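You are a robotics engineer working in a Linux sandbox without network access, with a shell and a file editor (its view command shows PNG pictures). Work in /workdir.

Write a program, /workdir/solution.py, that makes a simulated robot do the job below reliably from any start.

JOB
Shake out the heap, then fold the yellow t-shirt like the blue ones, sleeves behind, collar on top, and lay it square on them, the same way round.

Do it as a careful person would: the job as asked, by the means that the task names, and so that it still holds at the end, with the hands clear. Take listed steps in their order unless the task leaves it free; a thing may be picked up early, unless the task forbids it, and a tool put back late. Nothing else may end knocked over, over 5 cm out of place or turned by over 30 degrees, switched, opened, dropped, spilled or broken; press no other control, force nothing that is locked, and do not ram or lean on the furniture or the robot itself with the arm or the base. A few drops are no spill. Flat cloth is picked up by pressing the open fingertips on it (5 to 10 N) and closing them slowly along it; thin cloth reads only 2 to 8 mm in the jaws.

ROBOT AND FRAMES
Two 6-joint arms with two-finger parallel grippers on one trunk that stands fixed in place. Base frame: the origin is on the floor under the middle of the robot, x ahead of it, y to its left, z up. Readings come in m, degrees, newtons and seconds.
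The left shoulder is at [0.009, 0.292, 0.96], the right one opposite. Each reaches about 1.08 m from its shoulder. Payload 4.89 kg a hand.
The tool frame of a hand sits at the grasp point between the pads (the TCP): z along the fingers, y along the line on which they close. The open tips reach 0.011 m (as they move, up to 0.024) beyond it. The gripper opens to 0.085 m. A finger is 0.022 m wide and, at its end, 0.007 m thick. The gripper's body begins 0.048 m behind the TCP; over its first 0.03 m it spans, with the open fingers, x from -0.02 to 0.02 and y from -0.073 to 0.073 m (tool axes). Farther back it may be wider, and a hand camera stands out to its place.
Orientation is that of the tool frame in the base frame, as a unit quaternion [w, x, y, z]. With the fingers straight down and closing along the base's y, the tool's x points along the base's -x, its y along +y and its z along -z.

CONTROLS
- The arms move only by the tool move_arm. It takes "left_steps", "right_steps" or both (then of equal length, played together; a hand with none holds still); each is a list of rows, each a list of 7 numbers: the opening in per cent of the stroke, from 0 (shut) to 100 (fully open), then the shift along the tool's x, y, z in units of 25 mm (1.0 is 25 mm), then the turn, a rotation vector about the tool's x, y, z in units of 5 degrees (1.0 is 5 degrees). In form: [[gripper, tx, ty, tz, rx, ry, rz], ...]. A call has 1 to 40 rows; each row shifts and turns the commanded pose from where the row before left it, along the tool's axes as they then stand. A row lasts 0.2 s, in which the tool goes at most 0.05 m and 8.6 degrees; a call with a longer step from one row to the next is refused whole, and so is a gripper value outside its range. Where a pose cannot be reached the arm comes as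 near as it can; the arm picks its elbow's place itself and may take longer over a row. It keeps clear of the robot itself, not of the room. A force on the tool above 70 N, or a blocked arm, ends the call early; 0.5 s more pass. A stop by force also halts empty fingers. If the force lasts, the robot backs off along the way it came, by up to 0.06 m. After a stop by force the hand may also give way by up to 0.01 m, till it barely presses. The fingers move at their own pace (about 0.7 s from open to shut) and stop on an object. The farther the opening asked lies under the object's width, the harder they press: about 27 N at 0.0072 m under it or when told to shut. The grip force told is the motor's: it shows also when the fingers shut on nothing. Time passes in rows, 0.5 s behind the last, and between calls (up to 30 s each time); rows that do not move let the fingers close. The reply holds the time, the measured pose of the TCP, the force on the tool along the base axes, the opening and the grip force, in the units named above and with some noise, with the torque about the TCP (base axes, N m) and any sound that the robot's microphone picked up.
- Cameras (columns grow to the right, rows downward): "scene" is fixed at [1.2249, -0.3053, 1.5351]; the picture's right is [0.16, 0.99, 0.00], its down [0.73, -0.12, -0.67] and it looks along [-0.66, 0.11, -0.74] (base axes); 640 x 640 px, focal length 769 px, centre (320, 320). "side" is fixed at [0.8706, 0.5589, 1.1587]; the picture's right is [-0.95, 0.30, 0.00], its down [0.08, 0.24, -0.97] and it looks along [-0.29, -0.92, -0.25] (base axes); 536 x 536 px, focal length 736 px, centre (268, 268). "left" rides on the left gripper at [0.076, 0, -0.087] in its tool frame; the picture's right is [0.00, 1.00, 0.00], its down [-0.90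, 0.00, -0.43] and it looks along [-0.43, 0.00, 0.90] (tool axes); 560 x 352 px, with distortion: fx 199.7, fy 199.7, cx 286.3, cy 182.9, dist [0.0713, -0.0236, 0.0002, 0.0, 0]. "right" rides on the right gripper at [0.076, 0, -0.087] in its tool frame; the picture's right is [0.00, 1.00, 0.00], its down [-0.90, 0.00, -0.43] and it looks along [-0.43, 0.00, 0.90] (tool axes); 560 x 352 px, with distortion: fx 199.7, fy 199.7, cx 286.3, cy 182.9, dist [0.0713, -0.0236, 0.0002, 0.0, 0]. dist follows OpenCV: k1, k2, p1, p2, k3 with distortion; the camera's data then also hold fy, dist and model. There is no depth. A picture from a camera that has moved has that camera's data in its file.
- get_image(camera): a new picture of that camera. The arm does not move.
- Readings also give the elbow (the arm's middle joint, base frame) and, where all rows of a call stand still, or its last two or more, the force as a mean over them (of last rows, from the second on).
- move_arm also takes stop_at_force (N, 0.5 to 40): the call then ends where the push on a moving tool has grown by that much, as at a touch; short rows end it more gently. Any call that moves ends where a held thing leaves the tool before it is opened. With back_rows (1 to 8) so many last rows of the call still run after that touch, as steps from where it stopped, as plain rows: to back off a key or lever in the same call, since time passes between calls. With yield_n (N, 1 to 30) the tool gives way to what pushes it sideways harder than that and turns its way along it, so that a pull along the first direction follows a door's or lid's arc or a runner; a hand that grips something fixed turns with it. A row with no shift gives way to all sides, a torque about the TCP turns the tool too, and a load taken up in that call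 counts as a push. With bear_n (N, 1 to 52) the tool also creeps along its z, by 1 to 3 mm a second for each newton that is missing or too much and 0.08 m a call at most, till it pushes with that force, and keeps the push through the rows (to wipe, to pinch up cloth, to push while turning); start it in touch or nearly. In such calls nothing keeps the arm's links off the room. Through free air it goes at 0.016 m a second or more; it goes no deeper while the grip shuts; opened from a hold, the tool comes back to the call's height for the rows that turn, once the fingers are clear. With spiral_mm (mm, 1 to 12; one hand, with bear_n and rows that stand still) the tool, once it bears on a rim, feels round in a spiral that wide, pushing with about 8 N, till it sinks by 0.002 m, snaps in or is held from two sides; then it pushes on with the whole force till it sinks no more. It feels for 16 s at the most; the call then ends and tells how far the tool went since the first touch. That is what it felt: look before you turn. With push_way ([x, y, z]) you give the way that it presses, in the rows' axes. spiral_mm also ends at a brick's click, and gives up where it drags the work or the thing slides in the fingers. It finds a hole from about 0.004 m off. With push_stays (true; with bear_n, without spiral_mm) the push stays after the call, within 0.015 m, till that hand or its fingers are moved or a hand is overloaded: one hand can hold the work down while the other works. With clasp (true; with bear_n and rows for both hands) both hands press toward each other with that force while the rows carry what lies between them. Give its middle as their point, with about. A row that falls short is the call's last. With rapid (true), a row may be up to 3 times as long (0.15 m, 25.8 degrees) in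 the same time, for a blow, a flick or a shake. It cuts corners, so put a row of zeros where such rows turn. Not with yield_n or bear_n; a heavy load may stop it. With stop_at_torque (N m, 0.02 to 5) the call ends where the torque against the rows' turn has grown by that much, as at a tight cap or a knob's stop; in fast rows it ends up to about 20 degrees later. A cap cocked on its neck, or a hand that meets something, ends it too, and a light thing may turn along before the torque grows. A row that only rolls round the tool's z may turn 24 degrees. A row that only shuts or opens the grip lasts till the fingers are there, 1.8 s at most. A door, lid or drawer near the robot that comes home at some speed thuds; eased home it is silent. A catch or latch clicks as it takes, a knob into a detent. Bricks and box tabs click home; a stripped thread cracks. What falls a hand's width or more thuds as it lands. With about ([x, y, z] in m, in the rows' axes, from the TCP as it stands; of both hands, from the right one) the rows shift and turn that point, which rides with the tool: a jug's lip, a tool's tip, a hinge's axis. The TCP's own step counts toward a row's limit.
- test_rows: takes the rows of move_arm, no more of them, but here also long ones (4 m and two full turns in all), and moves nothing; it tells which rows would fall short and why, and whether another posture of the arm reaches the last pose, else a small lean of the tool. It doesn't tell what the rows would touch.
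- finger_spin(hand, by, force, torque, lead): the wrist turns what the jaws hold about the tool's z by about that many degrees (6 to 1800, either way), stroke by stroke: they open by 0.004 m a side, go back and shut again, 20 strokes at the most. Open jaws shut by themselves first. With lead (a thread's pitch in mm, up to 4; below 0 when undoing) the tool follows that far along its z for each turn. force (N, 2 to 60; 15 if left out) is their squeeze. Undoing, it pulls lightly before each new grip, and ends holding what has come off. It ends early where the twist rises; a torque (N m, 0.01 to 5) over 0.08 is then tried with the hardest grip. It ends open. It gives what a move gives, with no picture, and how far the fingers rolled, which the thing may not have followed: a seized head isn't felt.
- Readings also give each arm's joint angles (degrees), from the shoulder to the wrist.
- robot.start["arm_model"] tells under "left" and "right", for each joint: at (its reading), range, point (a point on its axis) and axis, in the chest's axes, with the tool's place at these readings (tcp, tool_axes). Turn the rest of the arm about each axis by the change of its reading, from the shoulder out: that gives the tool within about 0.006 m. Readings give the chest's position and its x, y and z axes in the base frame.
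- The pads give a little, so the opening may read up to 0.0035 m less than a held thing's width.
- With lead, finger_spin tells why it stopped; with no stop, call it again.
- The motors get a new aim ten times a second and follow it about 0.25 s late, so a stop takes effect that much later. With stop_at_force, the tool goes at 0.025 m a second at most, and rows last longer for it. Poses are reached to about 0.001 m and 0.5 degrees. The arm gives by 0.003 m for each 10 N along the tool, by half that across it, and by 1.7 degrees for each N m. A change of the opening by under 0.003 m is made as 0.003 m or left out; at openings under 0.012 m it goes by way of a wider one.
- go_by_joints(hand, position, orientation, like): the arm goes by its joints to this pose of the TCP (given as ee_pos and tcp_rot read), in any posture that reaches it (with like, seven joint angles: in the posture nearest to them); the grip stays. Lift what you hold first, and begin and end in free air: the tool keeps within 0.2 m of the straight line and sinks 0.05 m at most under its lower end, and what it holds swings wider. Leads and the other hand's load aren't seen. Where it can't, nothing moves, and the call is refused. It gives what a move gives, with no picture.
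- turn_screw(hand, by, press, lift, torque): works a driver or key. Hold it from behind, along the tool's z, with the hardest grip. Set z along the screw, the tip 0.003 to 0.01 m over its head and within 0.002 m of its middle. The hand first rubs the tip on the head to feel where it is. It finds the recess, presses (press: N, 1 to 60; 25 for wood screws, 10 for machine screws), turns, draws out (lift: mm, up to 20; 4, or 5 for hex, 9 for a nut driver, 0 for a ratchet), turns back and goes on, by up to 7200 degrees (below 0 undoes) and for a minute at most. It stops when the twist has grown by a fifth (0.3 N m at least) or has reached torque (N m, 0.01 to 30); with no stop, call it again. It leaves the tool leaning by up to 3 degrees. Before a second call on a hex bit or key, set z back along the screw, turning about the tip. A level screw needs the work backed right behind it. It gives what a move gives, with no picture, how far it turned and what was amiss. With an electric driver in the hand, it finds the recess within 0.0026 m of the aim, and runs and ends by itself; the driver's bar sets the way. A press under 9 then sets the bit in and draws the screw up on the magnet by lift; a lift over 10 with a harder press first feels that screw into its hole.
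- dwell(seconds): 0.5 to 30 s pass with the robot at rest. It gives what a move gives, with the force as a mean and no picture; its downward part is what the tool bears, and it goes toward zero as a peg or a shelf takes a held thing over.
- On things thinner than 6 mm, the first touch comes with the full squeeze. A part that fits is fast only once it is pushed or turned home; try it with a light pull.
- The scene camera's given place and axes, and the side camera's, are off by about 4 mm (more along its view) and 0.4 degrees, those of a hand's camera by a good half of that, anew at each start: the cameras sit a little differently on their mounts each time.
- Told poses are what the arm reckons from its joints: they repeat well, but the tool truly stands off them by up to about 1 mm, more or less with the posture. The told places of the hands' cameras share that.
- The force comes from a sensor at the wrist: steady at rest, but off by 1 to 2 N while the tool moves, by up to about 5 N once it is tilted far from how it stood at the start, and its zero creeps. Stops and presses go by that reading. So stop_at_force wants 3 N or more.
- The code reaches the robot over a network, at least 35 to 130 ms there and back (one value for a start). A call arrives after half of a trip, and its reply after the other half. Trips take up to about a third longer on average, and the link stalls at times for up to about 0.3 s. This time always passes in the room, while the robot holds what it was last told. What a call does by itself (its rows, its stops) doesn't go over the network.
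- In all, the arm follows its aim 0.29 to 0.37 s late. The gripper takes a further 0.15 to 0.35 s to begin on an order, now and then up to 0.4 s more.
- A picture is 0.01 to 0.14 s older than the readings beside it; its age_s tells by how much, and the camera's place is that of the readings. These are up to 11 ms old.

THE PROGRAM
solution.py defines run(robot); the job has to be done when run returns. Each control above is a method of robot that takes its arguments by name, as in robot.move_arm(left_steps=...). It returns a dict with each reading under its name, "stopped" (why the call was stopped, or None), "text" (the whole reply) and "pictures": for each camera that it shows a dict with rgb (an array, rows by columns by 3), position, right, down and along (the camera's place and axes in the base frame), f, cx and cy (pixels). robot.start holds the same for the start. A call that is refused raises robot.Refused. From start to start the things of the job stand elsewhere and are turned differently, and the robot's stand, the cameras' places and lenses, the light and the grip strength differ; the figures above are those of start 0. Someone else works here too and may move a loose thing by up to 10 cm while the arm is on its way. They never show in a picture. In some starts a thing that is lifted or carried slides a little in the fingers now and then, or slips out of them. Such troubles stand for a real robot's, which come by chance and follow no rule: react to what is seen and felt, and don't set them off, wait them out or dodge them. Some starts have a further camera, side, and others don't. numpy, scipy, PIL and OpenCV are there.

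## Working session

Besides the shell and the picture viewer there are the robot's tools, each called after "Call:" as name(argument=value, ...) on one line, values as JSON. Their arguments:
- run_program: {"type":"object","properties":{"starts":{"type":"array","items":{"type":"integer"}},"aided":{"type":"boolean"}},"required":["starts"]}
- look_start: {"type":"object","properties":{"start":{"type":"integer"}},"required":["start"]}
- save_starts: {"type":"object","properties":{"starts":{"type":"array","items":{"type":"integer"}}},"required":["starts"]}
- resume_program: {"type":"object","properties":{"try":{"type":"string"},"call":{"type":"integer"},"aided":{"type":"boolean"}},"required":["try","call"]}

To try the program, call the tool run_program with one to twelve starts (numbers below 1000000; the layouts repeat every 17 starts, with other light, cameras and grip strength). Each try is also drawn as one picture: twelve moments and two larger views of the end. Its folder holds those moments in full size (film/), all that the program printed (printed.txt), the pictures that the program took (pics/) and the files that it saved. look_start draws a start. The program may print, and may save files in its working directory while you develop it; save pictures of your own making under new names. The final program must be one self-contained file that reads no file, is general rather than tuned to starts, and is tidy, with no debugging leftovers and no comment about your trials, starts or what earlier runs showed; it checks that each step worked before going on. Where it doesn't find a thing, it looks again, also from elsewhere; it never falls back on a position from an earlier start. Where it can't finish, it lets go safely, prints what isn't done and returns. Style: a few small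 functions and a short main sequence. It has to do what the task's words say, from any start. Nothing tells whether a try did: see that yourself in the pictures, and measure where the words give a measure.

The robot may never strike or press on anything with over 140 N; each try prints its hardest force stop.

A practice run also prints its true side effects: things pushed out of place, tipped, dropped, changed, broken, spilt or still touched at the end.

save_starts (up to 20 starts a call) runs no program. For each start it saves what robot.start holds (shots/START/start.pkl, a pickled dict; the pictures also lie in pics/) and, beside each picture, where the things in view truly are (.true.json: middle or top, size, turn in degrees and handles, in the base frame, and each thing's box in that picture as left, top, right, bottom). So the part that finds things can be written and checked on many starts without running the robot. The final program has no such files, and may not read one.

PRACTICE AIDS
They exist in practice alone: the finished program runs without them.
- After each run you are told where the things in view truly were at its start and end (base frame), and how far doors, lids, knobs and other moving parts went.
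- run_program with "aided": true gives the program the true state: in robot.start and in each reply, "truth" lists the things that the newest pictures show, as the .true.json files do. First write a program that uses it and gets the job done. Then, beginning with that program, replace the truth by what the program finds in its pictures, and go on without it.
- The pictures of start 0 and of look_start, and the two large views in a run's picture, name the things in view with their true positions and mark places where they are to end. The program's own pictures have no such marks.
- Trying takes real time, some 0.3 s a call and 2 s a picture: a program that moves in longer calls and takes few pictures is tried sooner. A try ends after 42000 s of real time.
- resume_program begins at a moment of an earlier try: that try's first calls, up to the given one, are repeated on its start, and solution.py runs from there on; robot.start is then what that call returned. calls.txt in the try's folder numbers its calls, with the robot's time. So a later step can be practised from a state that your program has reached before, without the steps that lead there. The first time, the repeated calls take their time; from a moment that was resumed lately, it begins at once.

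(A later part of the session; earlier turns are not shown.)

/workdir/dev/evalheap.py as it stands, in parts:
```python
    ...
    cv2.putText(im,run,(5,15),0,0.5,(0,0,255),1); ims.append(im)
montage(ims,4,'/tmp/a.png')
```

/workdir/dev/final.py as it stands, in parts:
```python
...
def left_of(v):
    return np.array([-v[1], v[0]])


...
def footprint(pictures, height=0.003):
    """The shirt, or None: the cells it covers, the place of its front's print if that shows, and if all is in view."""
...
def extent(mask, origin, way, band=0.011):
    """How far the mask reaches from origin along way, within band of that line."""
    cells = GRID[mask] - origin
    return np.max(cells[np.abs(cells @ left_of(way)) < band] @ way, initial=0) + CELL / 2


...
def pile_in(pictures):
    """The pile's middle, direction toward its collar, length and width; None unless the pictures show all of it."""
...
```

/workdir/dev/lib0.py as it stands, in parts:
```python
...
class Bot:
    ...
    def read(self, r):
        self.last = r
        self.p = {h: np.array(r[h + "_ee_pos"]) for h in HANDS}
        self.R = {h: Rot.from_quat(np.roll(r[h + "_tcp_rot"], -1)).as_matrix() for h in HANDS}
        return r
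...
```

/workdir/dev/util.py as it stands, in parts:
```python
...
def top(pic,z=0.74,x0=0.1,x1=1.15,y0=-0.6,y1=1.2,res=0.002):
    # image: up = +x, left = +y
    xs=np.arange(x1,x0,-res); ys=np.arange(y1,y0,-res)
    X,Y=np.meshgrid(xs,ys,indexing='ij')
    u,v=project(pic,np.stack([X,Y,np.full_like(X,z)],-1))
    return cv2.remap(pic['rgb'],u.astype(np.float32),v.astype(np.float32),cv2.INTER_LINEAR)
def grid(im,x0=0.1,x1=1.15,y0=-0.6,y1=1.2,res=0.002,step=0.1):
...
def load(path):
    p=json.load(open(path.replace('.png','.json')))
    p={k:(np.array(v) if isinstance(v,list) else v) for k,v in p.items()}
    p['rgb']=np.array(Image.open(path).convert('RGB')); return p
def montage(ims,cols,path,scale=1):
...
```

```bash
cd /workdir/dev; cat > t6.py <<'E'
import sys,io,contextlib,traceback
from mock2 import *
class Slid(Mock):
    def move_arm(s,**kw):
        s.k+=1
        if s.k in s.faults and min(s.r['left_width'],s.r['right_width'])<0.005 or (s.k in s.faults and 'bear_n' in kw):
            n=len(kw.get('left_steps') or kw['right_steps']); row=max(1,(2*n)//3) if 'bear_n' not in kw else n
            if all(v[row-1][0]==0 for k,v in kw.items() if 'steps' in k):
                r=super().move_arm(**{k:(v[:row] if 'steps' in k else v) for k,v in kw.items()}); s.hit+=1
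                return dict(r,stopped=f'stopped in row {row} (left hand): the held thing left the tool; the commanded pose is now the measured one')
        return super().move_arm(**kw)
f,n,step=sys.argv[1],int(sys.argv[2]),int(sys.argv[3])
mod={}; exec(compile(open(f).read(),f,'exec'),mod); mod['V']={}
np.set_printoptions(precision=3,suppress=True)
w=mod['with_reachable_leans']; worst=[0]
def wr(poses,free,blocks):
    try: return w(poses,free,blocks)
    except Exception:
        print('NOROOM',poses,free); traceback.print_stack(limit=6); raise SystemExit
mod['with_reachable_leans']=wr
m=Slid(n,mod); m.k=m.hit=0; m.faults=set(range(0,300,step)) if step else ()
mod['run'](m)
E
for f in final_030.py final.py; do echo == $f; python t6.py $f 12 2 2>&1 | cut -c1-600; done
```

```text
== final_030.py
Done: the shirt lies folded on the pile, its edges within 0.9 cm and its size within 0.7 cm of the pile's.
== final.py
  File "final.py", line 1057, in do_job
    place = retried(fold_top, arms, place)
  File "final.py", line 713, in retried
    return step(arms, *arguments)
  File "final.py", line 990, in fold_top
    arms.move(rolling(hem - to_go * way, height))
  File "final.py", line 282, in move
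    path = self.plan(stops, scale)
  File "final.py", line 251, in plan
    goal = with_reachable_leans(goal, free, self.blocks)
  File "/workdir/dev/t6.py", line 19, in wr
    print('NOROOM',poses,free); traceback.print_stack(limit=6); raise SystemExit
NOROOM {'left': {'at': array([0.756, 0.618, 0.829]), 'yaw': np.float64(-90.08368338913567), 'lean': array([0., 0.]), 'grip': np.float64(0.0)}, 'right': {'at': array([0.754, 0.487, 0.829]), 'yaw': np.float64(99.91631661086434), 'lean': array([0., 0.]), 'grip': np.float64(0.0)}} ['left', 'right']
```

Call:
run_program(starts=[320054,430647,416166,559775,3390,524290,764597,512136,488305,426599,925801,149302], aided=false)

```text
start 320054: the program ran to its end; ended at 234 s after 143 calls; force stops 0; side effects: none; picture: runs/035_start320054/film.png
truly, at the start (base frame, m): small yellow t-shirt middle [0.717, 0.096, 0.772], its own corners (two of the hem, then the upper outer ends) [[0.643, 0.066, 0.741], [0.709, 0.097, 0.741], [0.795, 0.018, 0.741], [0.64, 0.151, 0.741]], the middle of its top edge [0.804, 0.101, 0.745], 20% lying open; folded blue t-shirt middle [0.518, 0.242, 0.771], turned -70.0 degrees; folded blue t-shirt middle [0.521, 0.236, 0.75], turned -73.0 degrees
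truly, at the end (base frame, m): small yellow t-shirt middle [0.508, 0.244, 0.795], its own corners (two of the hem, then the upper outer ends) [[0.578, 0.28, 0.802], [0.609, 0.24, 0.789], [0.518, 0.231, 0.786], [0.5, 0.337, 0.786]], the middle of its top edge [0.606, 0.289, 0.783], 26% lying open; folded blue t-shirt middle [0.518, 0.242, 0.771], turned -70.0 degrees; folded blue t-shirt middle [0.521, 0.236, 0.75], turned -73.0 degrees
Done: the shirt lies folded on the pile, its edges within 0.8 cm and its size within 0.9 cm of the pile's.

start 430647: the program ran to its end; ended at 218 s after 125 calls; force stops 0; side effects: none; picture: runs/035_start430647/film.png
truly, at the start (base frame, m): small yellow t-shirt middle [0.758, -0.036, 0.772], its own corners (two of the hem, then the upper outer ends) [[0.679, -0.041, 0.741], [0.751, -0.032, 0.741], [0.808, -0.134, 0.741], [0.702, 0.041, 0.741]], the middle of its top edge [0.842, -0.058, 0.745], 20% lying open; folded blue t-shirt middle [0.497, 0.073, 0.771], turned -74.0 degrees; folded blue t-shirt middle [0.499, 0.07, 0.75], turned -77.0 degrees
truly, at the end (base frame, m): small yellow t-shirt middle [0.486, 0.069, 0.795], its own corners (two of the hem, then the upper outer ends) [[0.579, 0.111, 0.792], [0.556, 0.092, 0.791], [0.487, 0.102, 0.803], [0.507, 0.029, 0.793]], the middle of its top edge [0.588, 0.102, 0.788], 26% lying open; folded blue t-shirt middle [0.497, 0.073, 0.771], turned -74.0 degrees; folded blue t-shirt middle [0.499, 0.07, 0.75], turned -77.0 degrees
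Done: the shirt lies folded on the pile, its edges within 0.3 cm and its size within 0.6 cm of the pile's.

start 416166: the program ran to its end; ended at 223 s after 126 calls; force stops 0; side effects: none; picture: runs/035_start416166/film.png
truly, at the start (base frame, m): small yellow t-shirt middle [0.821, 0.125, 0.772], its own corners (two of the hem, then the upper outer ends) [[0.743, 0.116, 0.741], [0.814, 0.129, 0.741], [0.876, 0.03, 0.741], [0.762, 0.199, 0.741]], the middle of its top edge [0.906, 0.108, 0.745], 20% lying open; folded blue t-shirt middle [0.511, 0.086, 0.771], turned -82.0 degrees; folded blue t-shirt middle [0.513, 0.082, 0.75], turned -85.0 degrees
truly, at the end (base frame, m): small yellow t-shirt middle [0.511, 0.089, 0.796], its own corners (two of the hem, then the upper outer ends) [[0.613, 0.111, 0.79], [0.598, 0.106, 0.79], [0.521, 0.102, 0.805], [0.52, 0.048, 0.792]], the middle of its top edge [0.619, 0.12, 0.792], 24% lying open; folded blue t-shirt middle [0.511, 0.086, 0.771], turned -82.0 degrees; folded blue t-shirt middle [0.513, 0.082, 0.75], turned -85.0 degrees
Done: the shirt lies folded on the pile, its edges within 1.4 cm and its size within 0.8 cm of the pile's.

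start 559775: the program ran to its end; ended at 226 s after 129 calls; force stops 0; side effects: none; picture: runs/035_start559775/film.png
truly, at the start (base frame, m): small yellow t-shirt middle [0.824, 0.18, 0.772], its own corners (two of the hem, then the upper outer ends) [[0.748, 0.157, 0.741], [0.816, 0.182, 0.741], [0.894, 0.095, 0.741], [0.753, 0.242, 0.741]], the middle of its top edge [0.911, 0.176, 0.745], 21% lying open; folded blue t-shirt middle [0.56, 0.264, 0.771], turned -68.0 degrees; folded blue t-shirt middle [0.562, 0.257, 0.75], turned -71.0 degrees
truly, at the end (base frame, m): small yellow t-shirt middle [0.55, 0.264, 0.797], its own corners (two of the hem, then the upper outer ends) [[0.615, 0.286, 0.806], [0.633, 0.291, 0.792], [0.588, 0.283, 0.81], [0.556, 0.292, 0.798]], the middle of its top edge [0.645, 0.318, 0.783], 27% lying open; folded blue t-shirt middle [0.56, 0.264, 0.771], turned -68.0 degrees; folded blue t-shirt middle [0.562, 0.257, 0.75], turned -71.0 degrees
Done: the shirt lies folded on the pile, its edges within 1.0 cm and its size within 1.7 cm of the pile's.

start 3390: the program ran to its end; ended at 224 s after 142 calls; force stops 0; side effects: none; picture: runs/035_start3390/film.png
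truly, at the start (base frame, m): small yellow t-shirt middle [0.693, -0.268, 0.772], its own corners (two of the hem, then the upper outer ends) [[0.613, -0.267, 0.741], [0.686, -0.264, 0.741], [0.735, -0.37, 0.741], [0.644, -0.187, 0.741]], the middle of its top edge [0.775, -0.297, 0.745], 20% lying open; folded blue t-shirt middle [0.383, -0.181, 0.771], turned -112.0 degrees; folded blue t-shirt middle [0.377, -0.184, 0.75], turned -114.0 degrees
truly, at the end (base frame, m): small yellow t-shirt middle [0.374, -0.175, 0.797], its own corners (two of the hem, then the upper outer ends) [[0.453, -0.191, 0.798], [0.44, -0.22, 0.799], [0.393, -0.161, 0.795], [0.371, -0.178, 0.794]], the middle of its top edge [0.476, -0.214, 0.787], 26% lying open; folded blue t-shirt middle [0.383, -0.181, 0.771], turned -112.0 degrees; folded blue t-shirt middle [0.377, -0.184, 0.75], turned -114.0 degrees; green napkin middle [0.685, 0.714, 0.761], its own corners [[0.648, 0.726, 0.741], [0.584, 0.653, 0.741], [0.755, 0.564, 0.741], [0.759, 0.808, 0.741]], 33% lying open
Done: the shirt lies folded on the pile, its edges within 0.5 cm and its size within 0.8 cm of the pile's.

start 524290: the program ran to its end; ended at 200 s after 123 calls; force stops 0; side effects: none; picture: runs/035_start524290/film.png
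truly, at the start (base frame, m): small yellow t-shirt middle [0.816, -0.246, 0.772], its own corners (two of the hem, then the upper outer ends) [[0.738, -0.238, 0.741], [0.81, -0.242, 0.741], [0.849, -0.352, 0.741], [0.775, -0.162, 0.741]], the middle of its top edge [0.896, -0.282, 0.745], 21% lying open; folded blue t-shirt middle [0.478, -0.235, 0.771], turned -99.0 degrees; folded blue t-shirt middle [0.475, -0.248, 0.75], turned -101.0 degrees
truly, at the end (base frame, m): small yellow t-shirt middle [0.46, -0.231, 0.796], its own corners (two of the hem, then the upper outer ends) [[0.552, -0.253, 0.793], [0.528, -0.237, 0.787], [0.474, -0.174, 0.801], [0.466, -0.245, 0.789]], the middle of its top edge [0.571, -0.243, 0.783], 26% lying open; folded blue t-shirt middle [0.478, -0.235, 0.771], turned -99.0 degrees; folded blue t-shirt middle [0.475, -0.248, 0.75], turned -101.0 degrees
Done: the shirt lies folded on the pile, its edges within 1.2 cm and its size within 1.0 cm of the pile's.

start 764597: the program ran to its end; ended at 213 s after 127 calls; force stops 0; side effects: none; picture: runs/035_start764597/film.png
truly, at the start (base frame, m): small yellow t-shirt middle [0.799, 0.076, 0.772], its own corners (two of the hem, then the upper outer ends) [[0.725, 0.048, 0.741], [0.792, 0.077, 0.741], [0.875, -0.004, 0.741], [0.724, 0.133, 0.741]], the middle of its top edge [0.886, 0.079, 0.745], 21% lying open; folded blue t-shirt middle [0.503, 0.166, 0.771], turned -59.0 degrees; folded blue t-shirt middle [0.505, 0.155, 0.75], turned -61.0 degrees
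truly, at the end (base frame, m): small yellow t-shirt middle [0.482, 0.158, 0.797], its own corners (two of the hem, then the upper outer ends) [[0.552, 0.209, 0.787], [0.553, 0.185, 0.79], [0.534, 0.151, 0.79], [0.504, 0.192, 0.794]], the middle of its top edge [0.577, 0.212, 0.783], 25% lying open; folded blue t-shirt middle [0.503, 0.166, 0.771], turned -59.0 degrees; folded blue t-shirt middle [0.505, 0.155, 0.75], turned -61.0 degrees
Done: the shirt lies folded on the pile, its edges within 1.5 cm and its size within 1.0 cm of the pile's.

start 512136: the program ran to its end; ended at 200 s after 126 calls; force stops 0; side effects: none; picture: runs/035_start512136/film.png
truly, at the start (base frame, m): small yellow t-shirt middle [0.779, 0.046, 0.772], its own corners (two of the hem, then the upper outer ends) [[0.702, 0.025, 0.741], [0.772, 0.048, 0.741], [0.847, -0.041, 0.741], [0.71, 0.11, 0.741]], the middle of its top edge [0.866, 0.04, 0.745], 21% lying open; folded blue t-shirt middle [0.499, -0.011, 0.771], turned -85.0 degrees; folded blue t-shirt middle [0.501, -0.016, 0.75], turned -87.0 degrees
truly, at the end (base frame, m): small yellow t-shirt middle [0.497, -0.007, 0.798], its own corners (two of the hem, then the upper outer ends) [[0.573, 0.009, 0.808], [0.577, 0.001, 0.802], [0.501, 0.001, 0.813], [0.494, -0.007, 0.803]], the middle of its top edge [0.599, 0.014, 0.783], 24% lying open; folded blue t-shirt middle [0.499, -0.011, 0.771], turned -85.0 degrees; folded blue t-shirt middle [0.501, -0.016, 0.75], turned -87.0 degrees
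Done: the shirt lies folded on the pile, its edges within 1.3 cm and its size within 1.0 cm of the pile's.

start 488305: the program ran to its end; ended at 212 s after 126 calls; force stops 0; side effects: none; picture: runs/035_start488305/film.png
truly, at the start (base frame, m): small yellow t-shirt middle [0.742, 0.003, 0.772], its own corners (two of the hem, then the upper outer ends) [[0.667, 0.029, 0.741], [0.737, 0.009, 0.741], [0.752, -0.107, 0.741], [0.72, 0.095, 0.741]], the middle of its top edge [0.812, -0.049, 0.745], 21% lying open; folded blue t-shirt middle [0.469, 0.05, 0.771], turned -111.0 degrees; folded blue t-shirt middle [0.464, 0.046, 0.75], turned -114.0 degrees
truly, at the end (base frame, m): small yellow t-shirt middle [0.462, 0.053, 0.796], its own corners (two of the hem, then the upper outer ends) [[0.549, 0.037, 0.79], [0.524, 0.003, 0.789], [0.493, 0.05, 0.804], [0.483, 0.05, 0.787]], the middle of its top edge [0.566, 0.023, 0.783], 27% lying open; folded blue t-shirt middle [0.469, 0.05, 0.771], turned -111.0 degrees; folded blue t-shirt middle [0.464, 0.046, 0.75], turned -114.0 degrees
Done: the shirt lies folded on the pile, its edges within 0.8 cm and its size within 0.2 cm of the pile's.

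start 426599: the program ran to its end; ended at 207 s after 122 calls; force stops 0; side effects: none; picture: runs/035_start426599/film.png
truly, at the start (base frame, m): small yellow t-shirt middle [0.815, 0.093, 0.772], its own corners (two of the hem, then the upper outer ends) [[0.737, 0.081, 0.741], [0.808, 0.096, 0.741], [0.874, 0.0, 0.741], [0.753, 0.165, 0.741]], the middle of its top edge [0.901, 0.079, 0.745], 21% lying open; folded blue t-shirt middle [0.577, 0.184, 0.771], turned -88.0 degrees; folded blue t-shirt middle [0.576, 0.176, 0.75], turned -91.0 degrees
truly, at the end (base frame, m): small yellow t-shirt middle [0.576, 0.178, 0.796], its own corners (two of the hem, then the upper outer ends) [[0.679, 0.171, 0.797], [0.689, 0.14, 0.787], [0.584, 0.161, 0.786], [0.539, 0.209, 0.792]], the middle of its top edge [0.68, 0.175, 0.8], 26% lying open; folded blue t-shirt middle [0.577, 0.184, 0.771], turned -88.0 degrees; folded blue t-shirt middle [0.576, 0.176, 0.75], turned -91.0 degrees
Done: the shirt lies folded on the pile, its edges within 1.2 cm and its size within 1.4 cm of the pile's.

start 925801: the program ran to its end; ended at 206 s after 124 calls; force stops 0; side effects: none; picture: runs/035_start925801/film.png
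truly, at the start (base frame, m): small yellow t-shirt middle [0.859, -0.206, 0.772], its own corners (two of the hem, then the upper outer ends) [[0.784, -0.181, 0.741], [0.854, -0.201, 0.741], [0.869, -0.316, 0.741], [0.837, -0.115, 0.741]], the middle of its top edge [0.929, -0.258, 0.745], 20% lying open; folded blue t-shirt middle [0.5, -0.195, 0.771], turned -88.0 degrees; folded blue t-shirt middle [0.5, -0.202, 0.75], turned -90.0 degrees
truly, at the end (base frame, m): small yellow t-shirt middle [0.498, -0.191, 0.795], its own corners (two of the hem, then the upper outer ends) [[0.595, -0.169, 0.79], [0.596, -0.235, 0.789], [0.498, -0.16, 0.809], [0.494, -0.142, 0.799]], the middle of its top edge [0.608, -0.21, 0.785], 27% lying open; folded blue t-shirt middle [0.5, -0.195, 0.771], turned -88.0 degrees; folded blue t-shirt middle [0.5, -0.202, 0.75], turned -90.0 degrees
Done: the shirt lies folded on the pile, its edges within 1.0 cm and its size within 1.4 cm of the pile's.

start 149302: the program ran to its end; ended at 209 s after 122 calls; force stops 0; side effects: none; picture: runs/035_start149302/film.png
truly, at the start (base frame, m): small yellow t-shirt middle [0.743, 0.08, 0.772], its own corners (two of the hem, then the upper outer ends) [[0.664, 0.084, 0.741], [0.737, 0.084, 0.741], [0.781, -0.024, 0.741], [0.697, 0.162, 0.741]], the middle of its top edge [0.824, 0.048, 0.745], 21% lying open; folded blue t-shirt middle [0.526, 0.113, 0.771], turned -96.0 degrees; folded blue t-shirt middle [0.523, 0.1, 0.75], turned -98.0 degrees
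truly, at the end (base frame, m): small yellow t-shirt middle [0.515, 0.112, 0.798], its own corners (two of the hem, then the upper outer ends) [[0.63, 0.111, 0.792], [0.613, 0.119, 0.789], [0.525, 0.138, 0.813], [0.489, 0.135, 0.792]], the middle of its top edge [0.621, 0.099, 0.796], 24% lying open; folded blue t-shirt middle [0.526, 0.113, 0.771], turned -96.0 degrees; folded blue t-shirt middle [0.523, 0.1, 0.75], turned -98.0 degrees
Done: the shirt lies folded on the pile, its edges within 0.5 cm and its size within 0.3 cm of the pile's.
```

```bash
cd /workdir/dev; cmp final_035.py ../solution.py && echo "solution == tested version"; R=""; for s in 320054 430647 416166 559775 3390 524290 764597 512136 488305 426599 925801 149302; do R="$R ../runs/035_start$s"; done; echo $R > /tmp/R; cat ends.py | head -40; cat endviews.py; python sizes.py 035; for r in $R; do echo $r $(cat $r/printed.txt); done
```

```text
solution == tested version
import sys,glob,os,re,subprocess
# ends.py out run...  : strip, packet, final top view, final scene for each run
out=sys.argv[1]; items=[]
for run in sys.argv[2:]:
    fs=sorted(glob.glob(f'/workdir/runs/{run}/pics/*.png')); import json
    P=[(int(os.path.basename(f)[:3]),os.path.basename(f)[4:-4],json.load(open(f[:-3]+'json'))['position'][2]) for f in fs]
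    high=[p[0] for p in P if p[1]=='left' and p[2]>1.25 and p[0]>0]
    mid=[p[0] for p in P if p[1]=='left' and 1.17<p[2]<1.21 and p[0]>high[-1]]
    last=[p[0] for p in P if p[1]=='right'][-1]
    items.append(f"{run}:{high[-1]}@0.745@0.26,{mid[-1] if mid else high[-1]}@0.755,{last}@0.797,-1")
subprocess.run(['python','/workdir/dev/sheet.py',out,'4',os.environ.get('SZ','380')]+items)
import sys,cv2,numpy as np
# endviews.py out run... : the second large end view of film.png, cropped round the shirt
out=sys.argv[1]; ims=[]; S=400
for run in sys.argv[2:]:
    im=cv2.imread(f'/workdir/runs/{run}/film.png'); part=im[600:,640:]
    b,g,r=np.moveaxis(part.astype(float),-1,0); m=((np.minimum(r,g)-b)/(part.max(-1)+12.)>0.25)&(r>g*1.08)
    m=cv2.morphologyEx(cv2.morphologyEx(m.astype(np.uint8),cv2.MORPH_OPEN,np.ones((4,4))),cv2.MORPH_CLOSE,np.ones((25,25)))
    n,lab,st,cen=cv2.connectedComponentsWithStats(m)
    x,y,w,h=st[1+np.argmax(st[1:,4]),:4]
    c=cv2.getRectSubPix(part,(max(w,h)+30,)*2,(float(x+w/2),float(y+h/2)))
    c=cv2.resize(c,(S,S),interpolation=cv2.INTER_CUBIC); cv2.putText(c,run,(6,16),0,0.55,(0,0,255),2); ims.append(c)
while len(ims)%4: ims.append(np.zeros((S,S,3),np.uint8))
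cv2.imwrite(out,np.vstack([np.hstack(ims[i:i+4]) for i in range(0,len(ims),4)]))
035 149302 y0.46 strip [140 154 166 158 178] box [213 180] off [ 3 -2] L [78 78 81 92 89 82] R [88 90 92 93 93 93] fill 0.93
035 320054 y0.55 strip [144 154 164 166 168] box [224 180] off [1 7] L [ 86  89  92  98  98 100] R [84 83 84 83 82 80] fill 0.92
035 3390   y0.21 strip [146 162 170 168 166] box [223 183] off [1 4] L [85 89 92 94 98 98] R [89 89 88 86 85 85] fill 0.92
035 416166 y0.43 strip [150 150 155 155 156] box [218 169] off [11  6] L [75 78 84 88 91 93] R [74 75 76 77 79 82] fill 0.91
035 426599 y0.50 strip [139 146 165 167 179] box [212 194] off [ 7 -5] L [80 84 88 92 96 92] R [ 88  94  96 100 104 104] fill 0.92
035 430647 y0.42 strip [153 151 167 177 172] box [216 178] off [0 0] L [88 89 89 89 90 89] R [87 88 90 90 89 90] fill 0.96
035 488305 y0.41 strip [148 158 163 163 164] box [219 185] off [-1  7] L [ 87  89  93  97 101 103] R [82 85 86 85 87 87] fill 0.93
035 512136 y0.33 strip [146 150 158 161 163] box [223 169] off [8 8] L [79 82 88 90 92 95] R [78 77 77 78 77 75] fill 0.91
035 524290 y0.20 strip [146 152 162 162 162] box [223 174] off [-7  7] L [83 86 90 94 97 96] R [79 82 81 80 80 76] fill 0.93
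035 559775 y0.55 strip [137 154 168 173 176] box [220 197] off [0 1] L [ 86  90  94  98 103 102] R [79 85 91 95 99 99] fill 0.90
035 764597 y0.51 strip [142 150 155 155 159] box [223 172] off [-12   6] L [85 88 90 94 94 93] R [75 76 79 82 83 80] fill 0.93
035 925801 y0.21 strip [147 160 173 173 178] box [221 195] off [8 3] L [ 91  92  93  96 105 102] R [88 89 91 94 96 97] fill 0.92
../runs/035_start320054 Done: the shirt lies folded on the pile, its edges within 0.8 cm and its size within 0.9 cm of the pile's.
../runs/035_start430647 Done: the shirt lies folded on the pile, its edges within 0.3 cm and its size within 0.6 cm of the pile's.
../runs/035_start416166 Done: the shirt lies folded on the pile, its edges within 1.4 cm and its size within 0.8 cm of the pile's.
../runs/035_start559775 Done: the shirt lies folded on the pile, its edges within 1.0 cm and its size within 1.7 cm of the pile's.
../runs/035_start3390 Done: the shirt lies folded on the pile, its edges within 0.5 cm and its size within 0.8 cm of the pile's.
../runs/035_start524290 Done: the shirt lies folded on the pile, its edges within 1.2 cm and its size within 1.0 cm of the pile's.
../runs/035_start764597 Done: the shirt lies folded on the pile, its edges within 1.5 cm and its size within 1.0 cm of the pile's.
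../runs/035_start512136 Done: the shirt lies folded on the pile, its edges within 1.3 cm and its size within 1.0 cm of the pile's.
../runs/035_start488305 Done: the shirt lies folded on the pile, its edges within 0.8 cm and its size within 0.2 cm of the pile's.
../runs/035_start426599 Done: the shirt lies folded on the pile, its edges within 1.2 cm and its size within 1.4 cm of the pile's.
../runs/035_start925801 Done: the shirt lies folded on the pile, its edges within 1.0 cm and its size within 1.4 cm of the pile's.
../runs/035_start149302 Done: the shirt lies folded on the pile, its edges within 0.5 cm and its size within 0.3 cm of the pile's.
```

```bash
cd /workdir/dev; R=""; for s in 320054 430647 416166 559775 3390 524290 764597 512136 488305 426599 925801 149302; do R="$R 035_start$s"; done; python endviews.py /tmp/e35.png $R; python - $R <<'E'
import sys,cv2,numpy as np
ims=[]
for run in sys.argv[1:]:
    im=cv2.imread(f'/workdir/runs/{run}/film.png')[600:,:640]
    b,g,r=np.moveaxis(im.astype(float),-1,0); m=((np.minimum(r,g)-b)/(im.max(-1)+12.)>0.25)&(r>g*1.08)
    m=cv2.morphologyEx(cv2.morphologyEx(m.astype(np.uint8),cv2.MORPH_OPEN,np.ones((4,4))),cv2.MORPH_CLOSE,np.ones((25,25)))
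    n,lab,st,cen=cv2.connectedComponentsWithStats(m)
    x,y,w,h=st[1+np.argmax(st[1:,4]),:4]
    c=cv2.resize(cv2.getRectSubPix(im,(max(w,h)+50,)*2,(float(x+w/2),float(y+h/2))),(400,400),interpolation=cv2.INTER_CUBIC)
    cv2.putText(c,run,(6,16),0,0.55,(0,0,255),2); ims.append(c)
cv2.imwrite('/tmp/s35.png',np.vstack([np.hstack(ims[i:i+4]) for i in range(0,12,4)]))
E
grep -n -i -E "start [0-9]|try|trial|debug|DEV|open\(|truth" ../solution.py | head -20; grep -c "" ../solution.py
```

```text
28:    """The cloth was not caught, or not kept; it is worth another look and another try."""
31:# ---------------------------------------------------------------------------------------------------- geometry
712:        try:
852:        try:
1065:        try:
1072
```

View /tmp/e35.png

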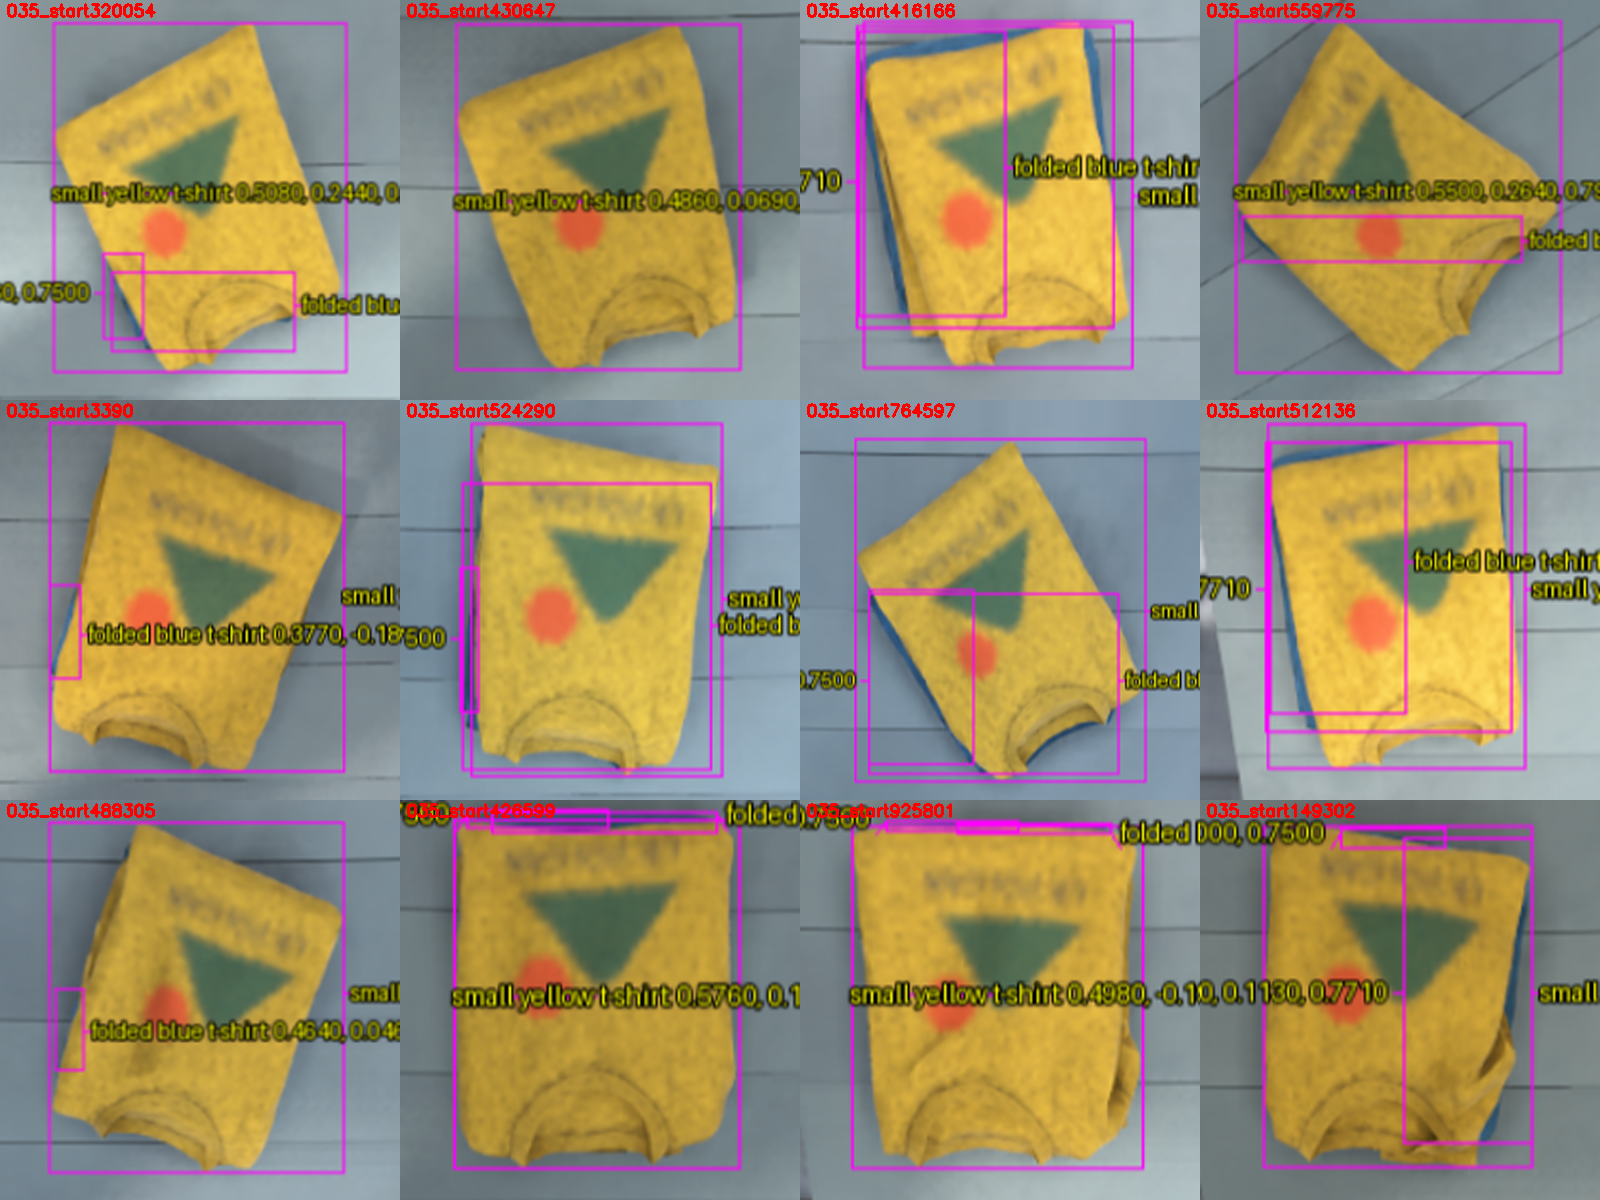

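View /tmp/s35.png

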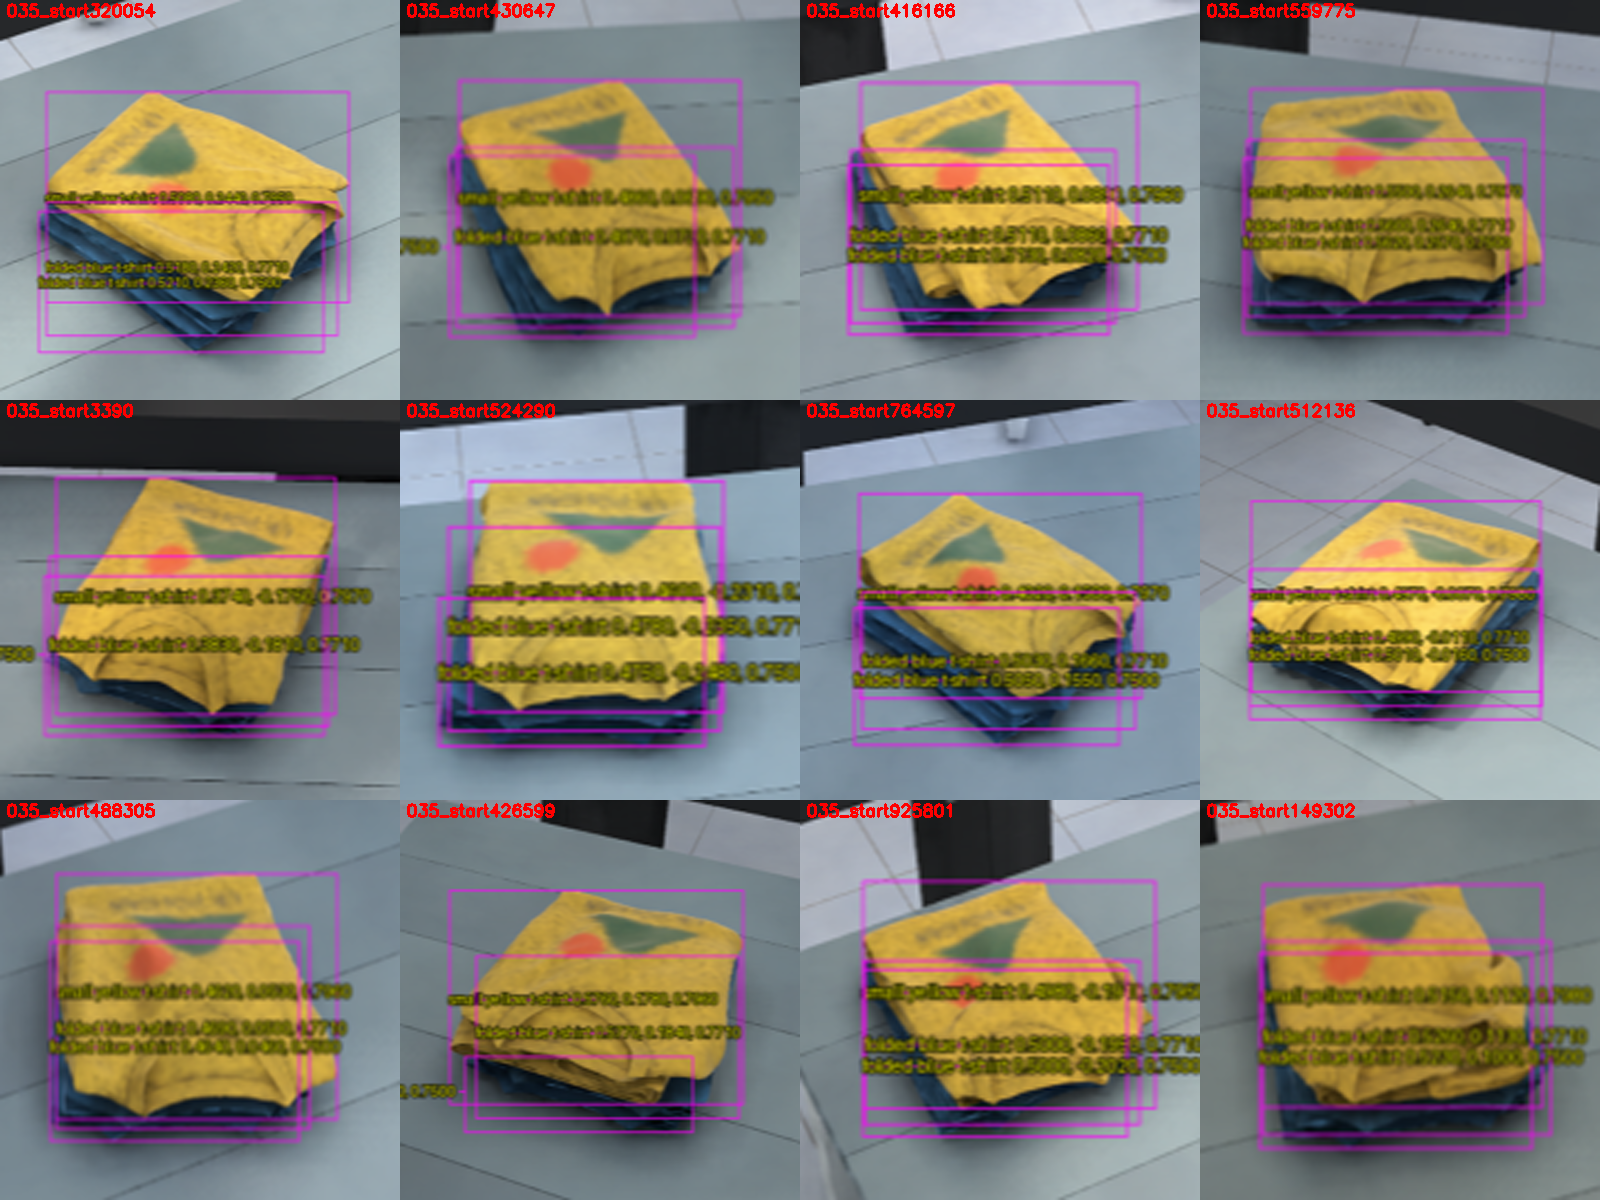

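```bash
cd /workdir/dev; python - <<'E'
import glob,json,os
from util import *
ims=[]
for run,c in (('035_start925801',(0.5,-0.195)),('035_start149302',(0.526,0.113))):
    fs=sorted(glob.glob(f'/workdir/runs/{run}/pics/*.png'))
    P=[(f,os.path.basename(f)[4:-4],json.load(open(f[:-3]+'json'))['position']) for f in fs]
    high=[p for p in P if p[1]=='left' and p[2][2]>1.25]
    i=P.index(high[-1]); print([(os.path.basename(p[0]),np.round(p[2],2).tolist()) for p in P[i:]])
    mid=[p for p in P[i:] if p[1]=='left' and 1.17<p[2][2]<1.21][-1]
    y=high[-1][2][1]; last=[p for p in P if p[1]=='right'][-1]
    ims.append(top(load(high[-1][0]),0.745,0.29,0.59,y-0.15,y+0.15,0.0006))
    x=mid[2][0]+0.04; ims.append(top(load(mid[0]),0.755,x-0.15,x+0.15,y-0.15,y+0.15,0.0006))
    ims.append(grid(top(load(last[0]),0.797,c[0]-0.15,c[0]+0.15,c[1]-0.15,c[1]+0.15,0.0006),c[0]-0.15,c[0]+0.15,c[1]-0.15,c[1]+0.15,0.0006,0.05))
montage(ims,3,'/tmp/a.png')
E
```

```text
[('112_left.png', [0.52, 0.21, 1.3]), ('115_left.png', [0.37, 0.38, 0.93]), ('116_right.png', [0.35, 0.09, 0.93]), ('122_left.png', [0.59, 0.36, 0.9]), ('123_right.png', [0.58, 0.07, 0.91]), ('125_left.png', [0.67, 0.35, 0.94]), ('126_right.png', [0.65, 0.06, 0.94]), ('128_left.png', [0.74, 0.35, 0.94]), ('129_right.png', [0.7, 0.06, 0.94]), ('134_right.png', [0.47, -0.2, 1.16]), ('136_left.png', [0.64, 0.2, 1.19]), ('139_left.png', [0.57, 0.35, 0.94]), ('140_right.png', [0.56, 0.07, 0.93]), ('146_left.png', [0.65, -0.05, 1.12]), ('147_right.png', [0.66, -0.33, 1.12]), ('153_right.png', [0.47, -0.2, 1.16])]
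[('108_left.png', [0.52, 0.45, 1.3]), ('111_left.png', [0.36, 0.6, 0.93]), ('112_right.png', [0.39, 0.3, 0.93]), ('118_left.png', [0.52, 0.6, 0.9]), ('119_right.png', [0.54, 0.3, 0.9]), ('121_left.png', [0.61, 0.59, 0.94]), ('122_right.png', [0.62, 0.28, 0.93]), ('124_left.png', [0.68, 0.59, 0.94]), ('125_right.png', [0.67, 0.27, 0.91]), ('130_right.png', [0.5, 0.11, 1.16]), ('132_left.png', [0.6, 0.45, 1.19]), ('135_left.png', [0.53, 0.57, 0.93]), ('136_right.png', [0.55, 0.28, 0.93]), ('141_left.png', [0.7, 0.23, 1.12]), ('143_right.png', [0.67, -0.05, 1.12]), ('149_right.png', [0.49, 0.11, 1.16])]
```

View /tmp/a.png

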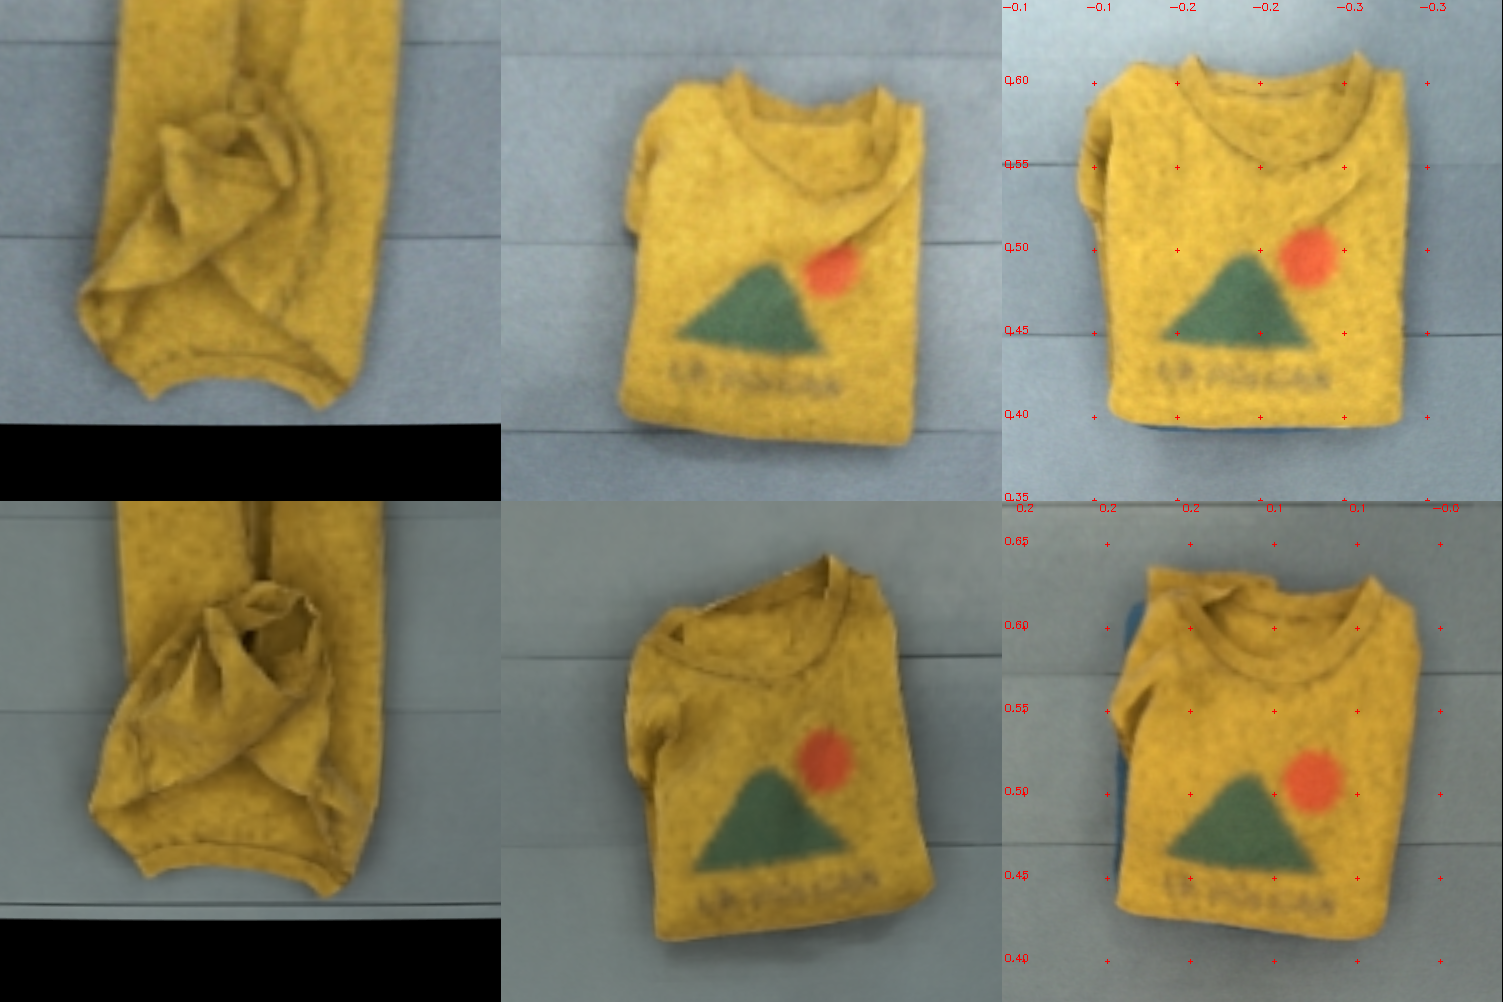

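```bash
cd /workdir/dev; cat > stick.py <<'E'
import glob,json,os,sys
import numpy as np
from util import load
import final as S
for s in sys.argv[2:]:
    run=f'/workdir/runs/{sys.argv[1]}_start{s}'
    fs=[f for f in sorted(glob.glob(run+'/pics/*right.png'))]
    pics=[dict(load(f),opening=0.085) for f in fs if abs(json.load(open(f[:-3]+'json'))['position'][2]-1.159)<0.012]
    pile=[p for p in (S.pile_in([q]) for q in pics[:-1]) if p][-1]
    m=S.footprint([pics[-1]],0.058)['mask']; a=pile['along']; c=pile['middle']
    us=np.arange(-0.08,0.091,0.01); out=[]
    for side in (1,-1):
        e=np.array([S.extent(m,c+u*a,side*S.left_of(a),0.005) for u in us])
        out.append(f"past own edge {100*(e.max()-np.median(e)):.1f}  past pile {100*(e.max()-pile['width']/2):+.1f}")
    print(f'{s:>7}','L:',out[0],'| R:',out[1])
E
python stick.py 035 320054 430647 416166 559775 3390 524290 764597 512136 488305 426599 925801 149302
python - <<'E'
import glob,json,os,sys
sys.path.insert(0,'/workdir/dev')
from util import *
ims=[]
for s in (925801,149302,426599,430647):
    run=f'035_start{s}'
    fs=sorted(glob.glob(f'/workdir/runs/{run}/pics/*.png'))
    P=[(f,os.path.basename(f)[4:-4],json.load(open(f[:-3]+'json'))['position'],int(os.path.basename(f)[:3])) for f in fs]
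    high=[p for p in P if p[1]=='left' and p[2][2]>1.25 and p[3]>40]
    keep=[p for p,q in zip(high,high[1:]+[None]) if q is None or q[3]-p[3]>4]
    y=high[-1][2][1]
    keep=keep[-5:]; print(s,[p[3] for p in keep])
    ims+=[top(load(p[0]),0.745,0.28,0.84,y-0.24,y+0.26,0.0016) for p in keep]
montage(ims,5,'/tmp/a.png')
E
```

```text
 320054 L: past own edge 0.4  past pile +1.0 | R: past own edge 0.1  past pile -0.6
 430647 L: past own edge 0.2  past pile +0.2 | R: past own edge 0.1  past pile +0.1
 416166 L: past own edge 0.8  past pile +0.5 | R: past own edge 0.6  past pile -0.7
 559775 L: past own edge 0.8  past pile +1.3 | R: past own edge 0.6  past pile +1.0
   3390 L: past own edge 0.6  past pile +0.7 | R: past own edge 0.4  past pile -0.1
 524290 L: past own edge 0.5  past pile +0.5 | R: past own edge 0.2  past pile -1.0
 764597 L: past own edge 0.4  past pile +0.3 | R: past own edge 0.4  past pile -0.8
 512136 L: past own edge 0.7  past pile +0.6 | R: past own edge 0.1  past pile -1.1
 488305 L: past own edge 0.8  past pile +1.2 | R: past own edge 0.1  past pile -0.5
 426599 L: past own edge 0.7  past pile +0.6 | R: past own edge 0.6  past pile +1.4
 925801 L: past own edge 1.1  past pile +1.4 | R: past own edge 0.4  past pile +0.6
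 149302 L: past own edge 1.3  past pile +0.3 | R: past own edge 0.2  past pile +0.5
925801 [54, 67, 84, 94, 112]
149302 [53, 63, 80, 90, 108]
426599 [53, 63, 80, 90, 109]
430647 [54, 67, 84, 95, 114]
```

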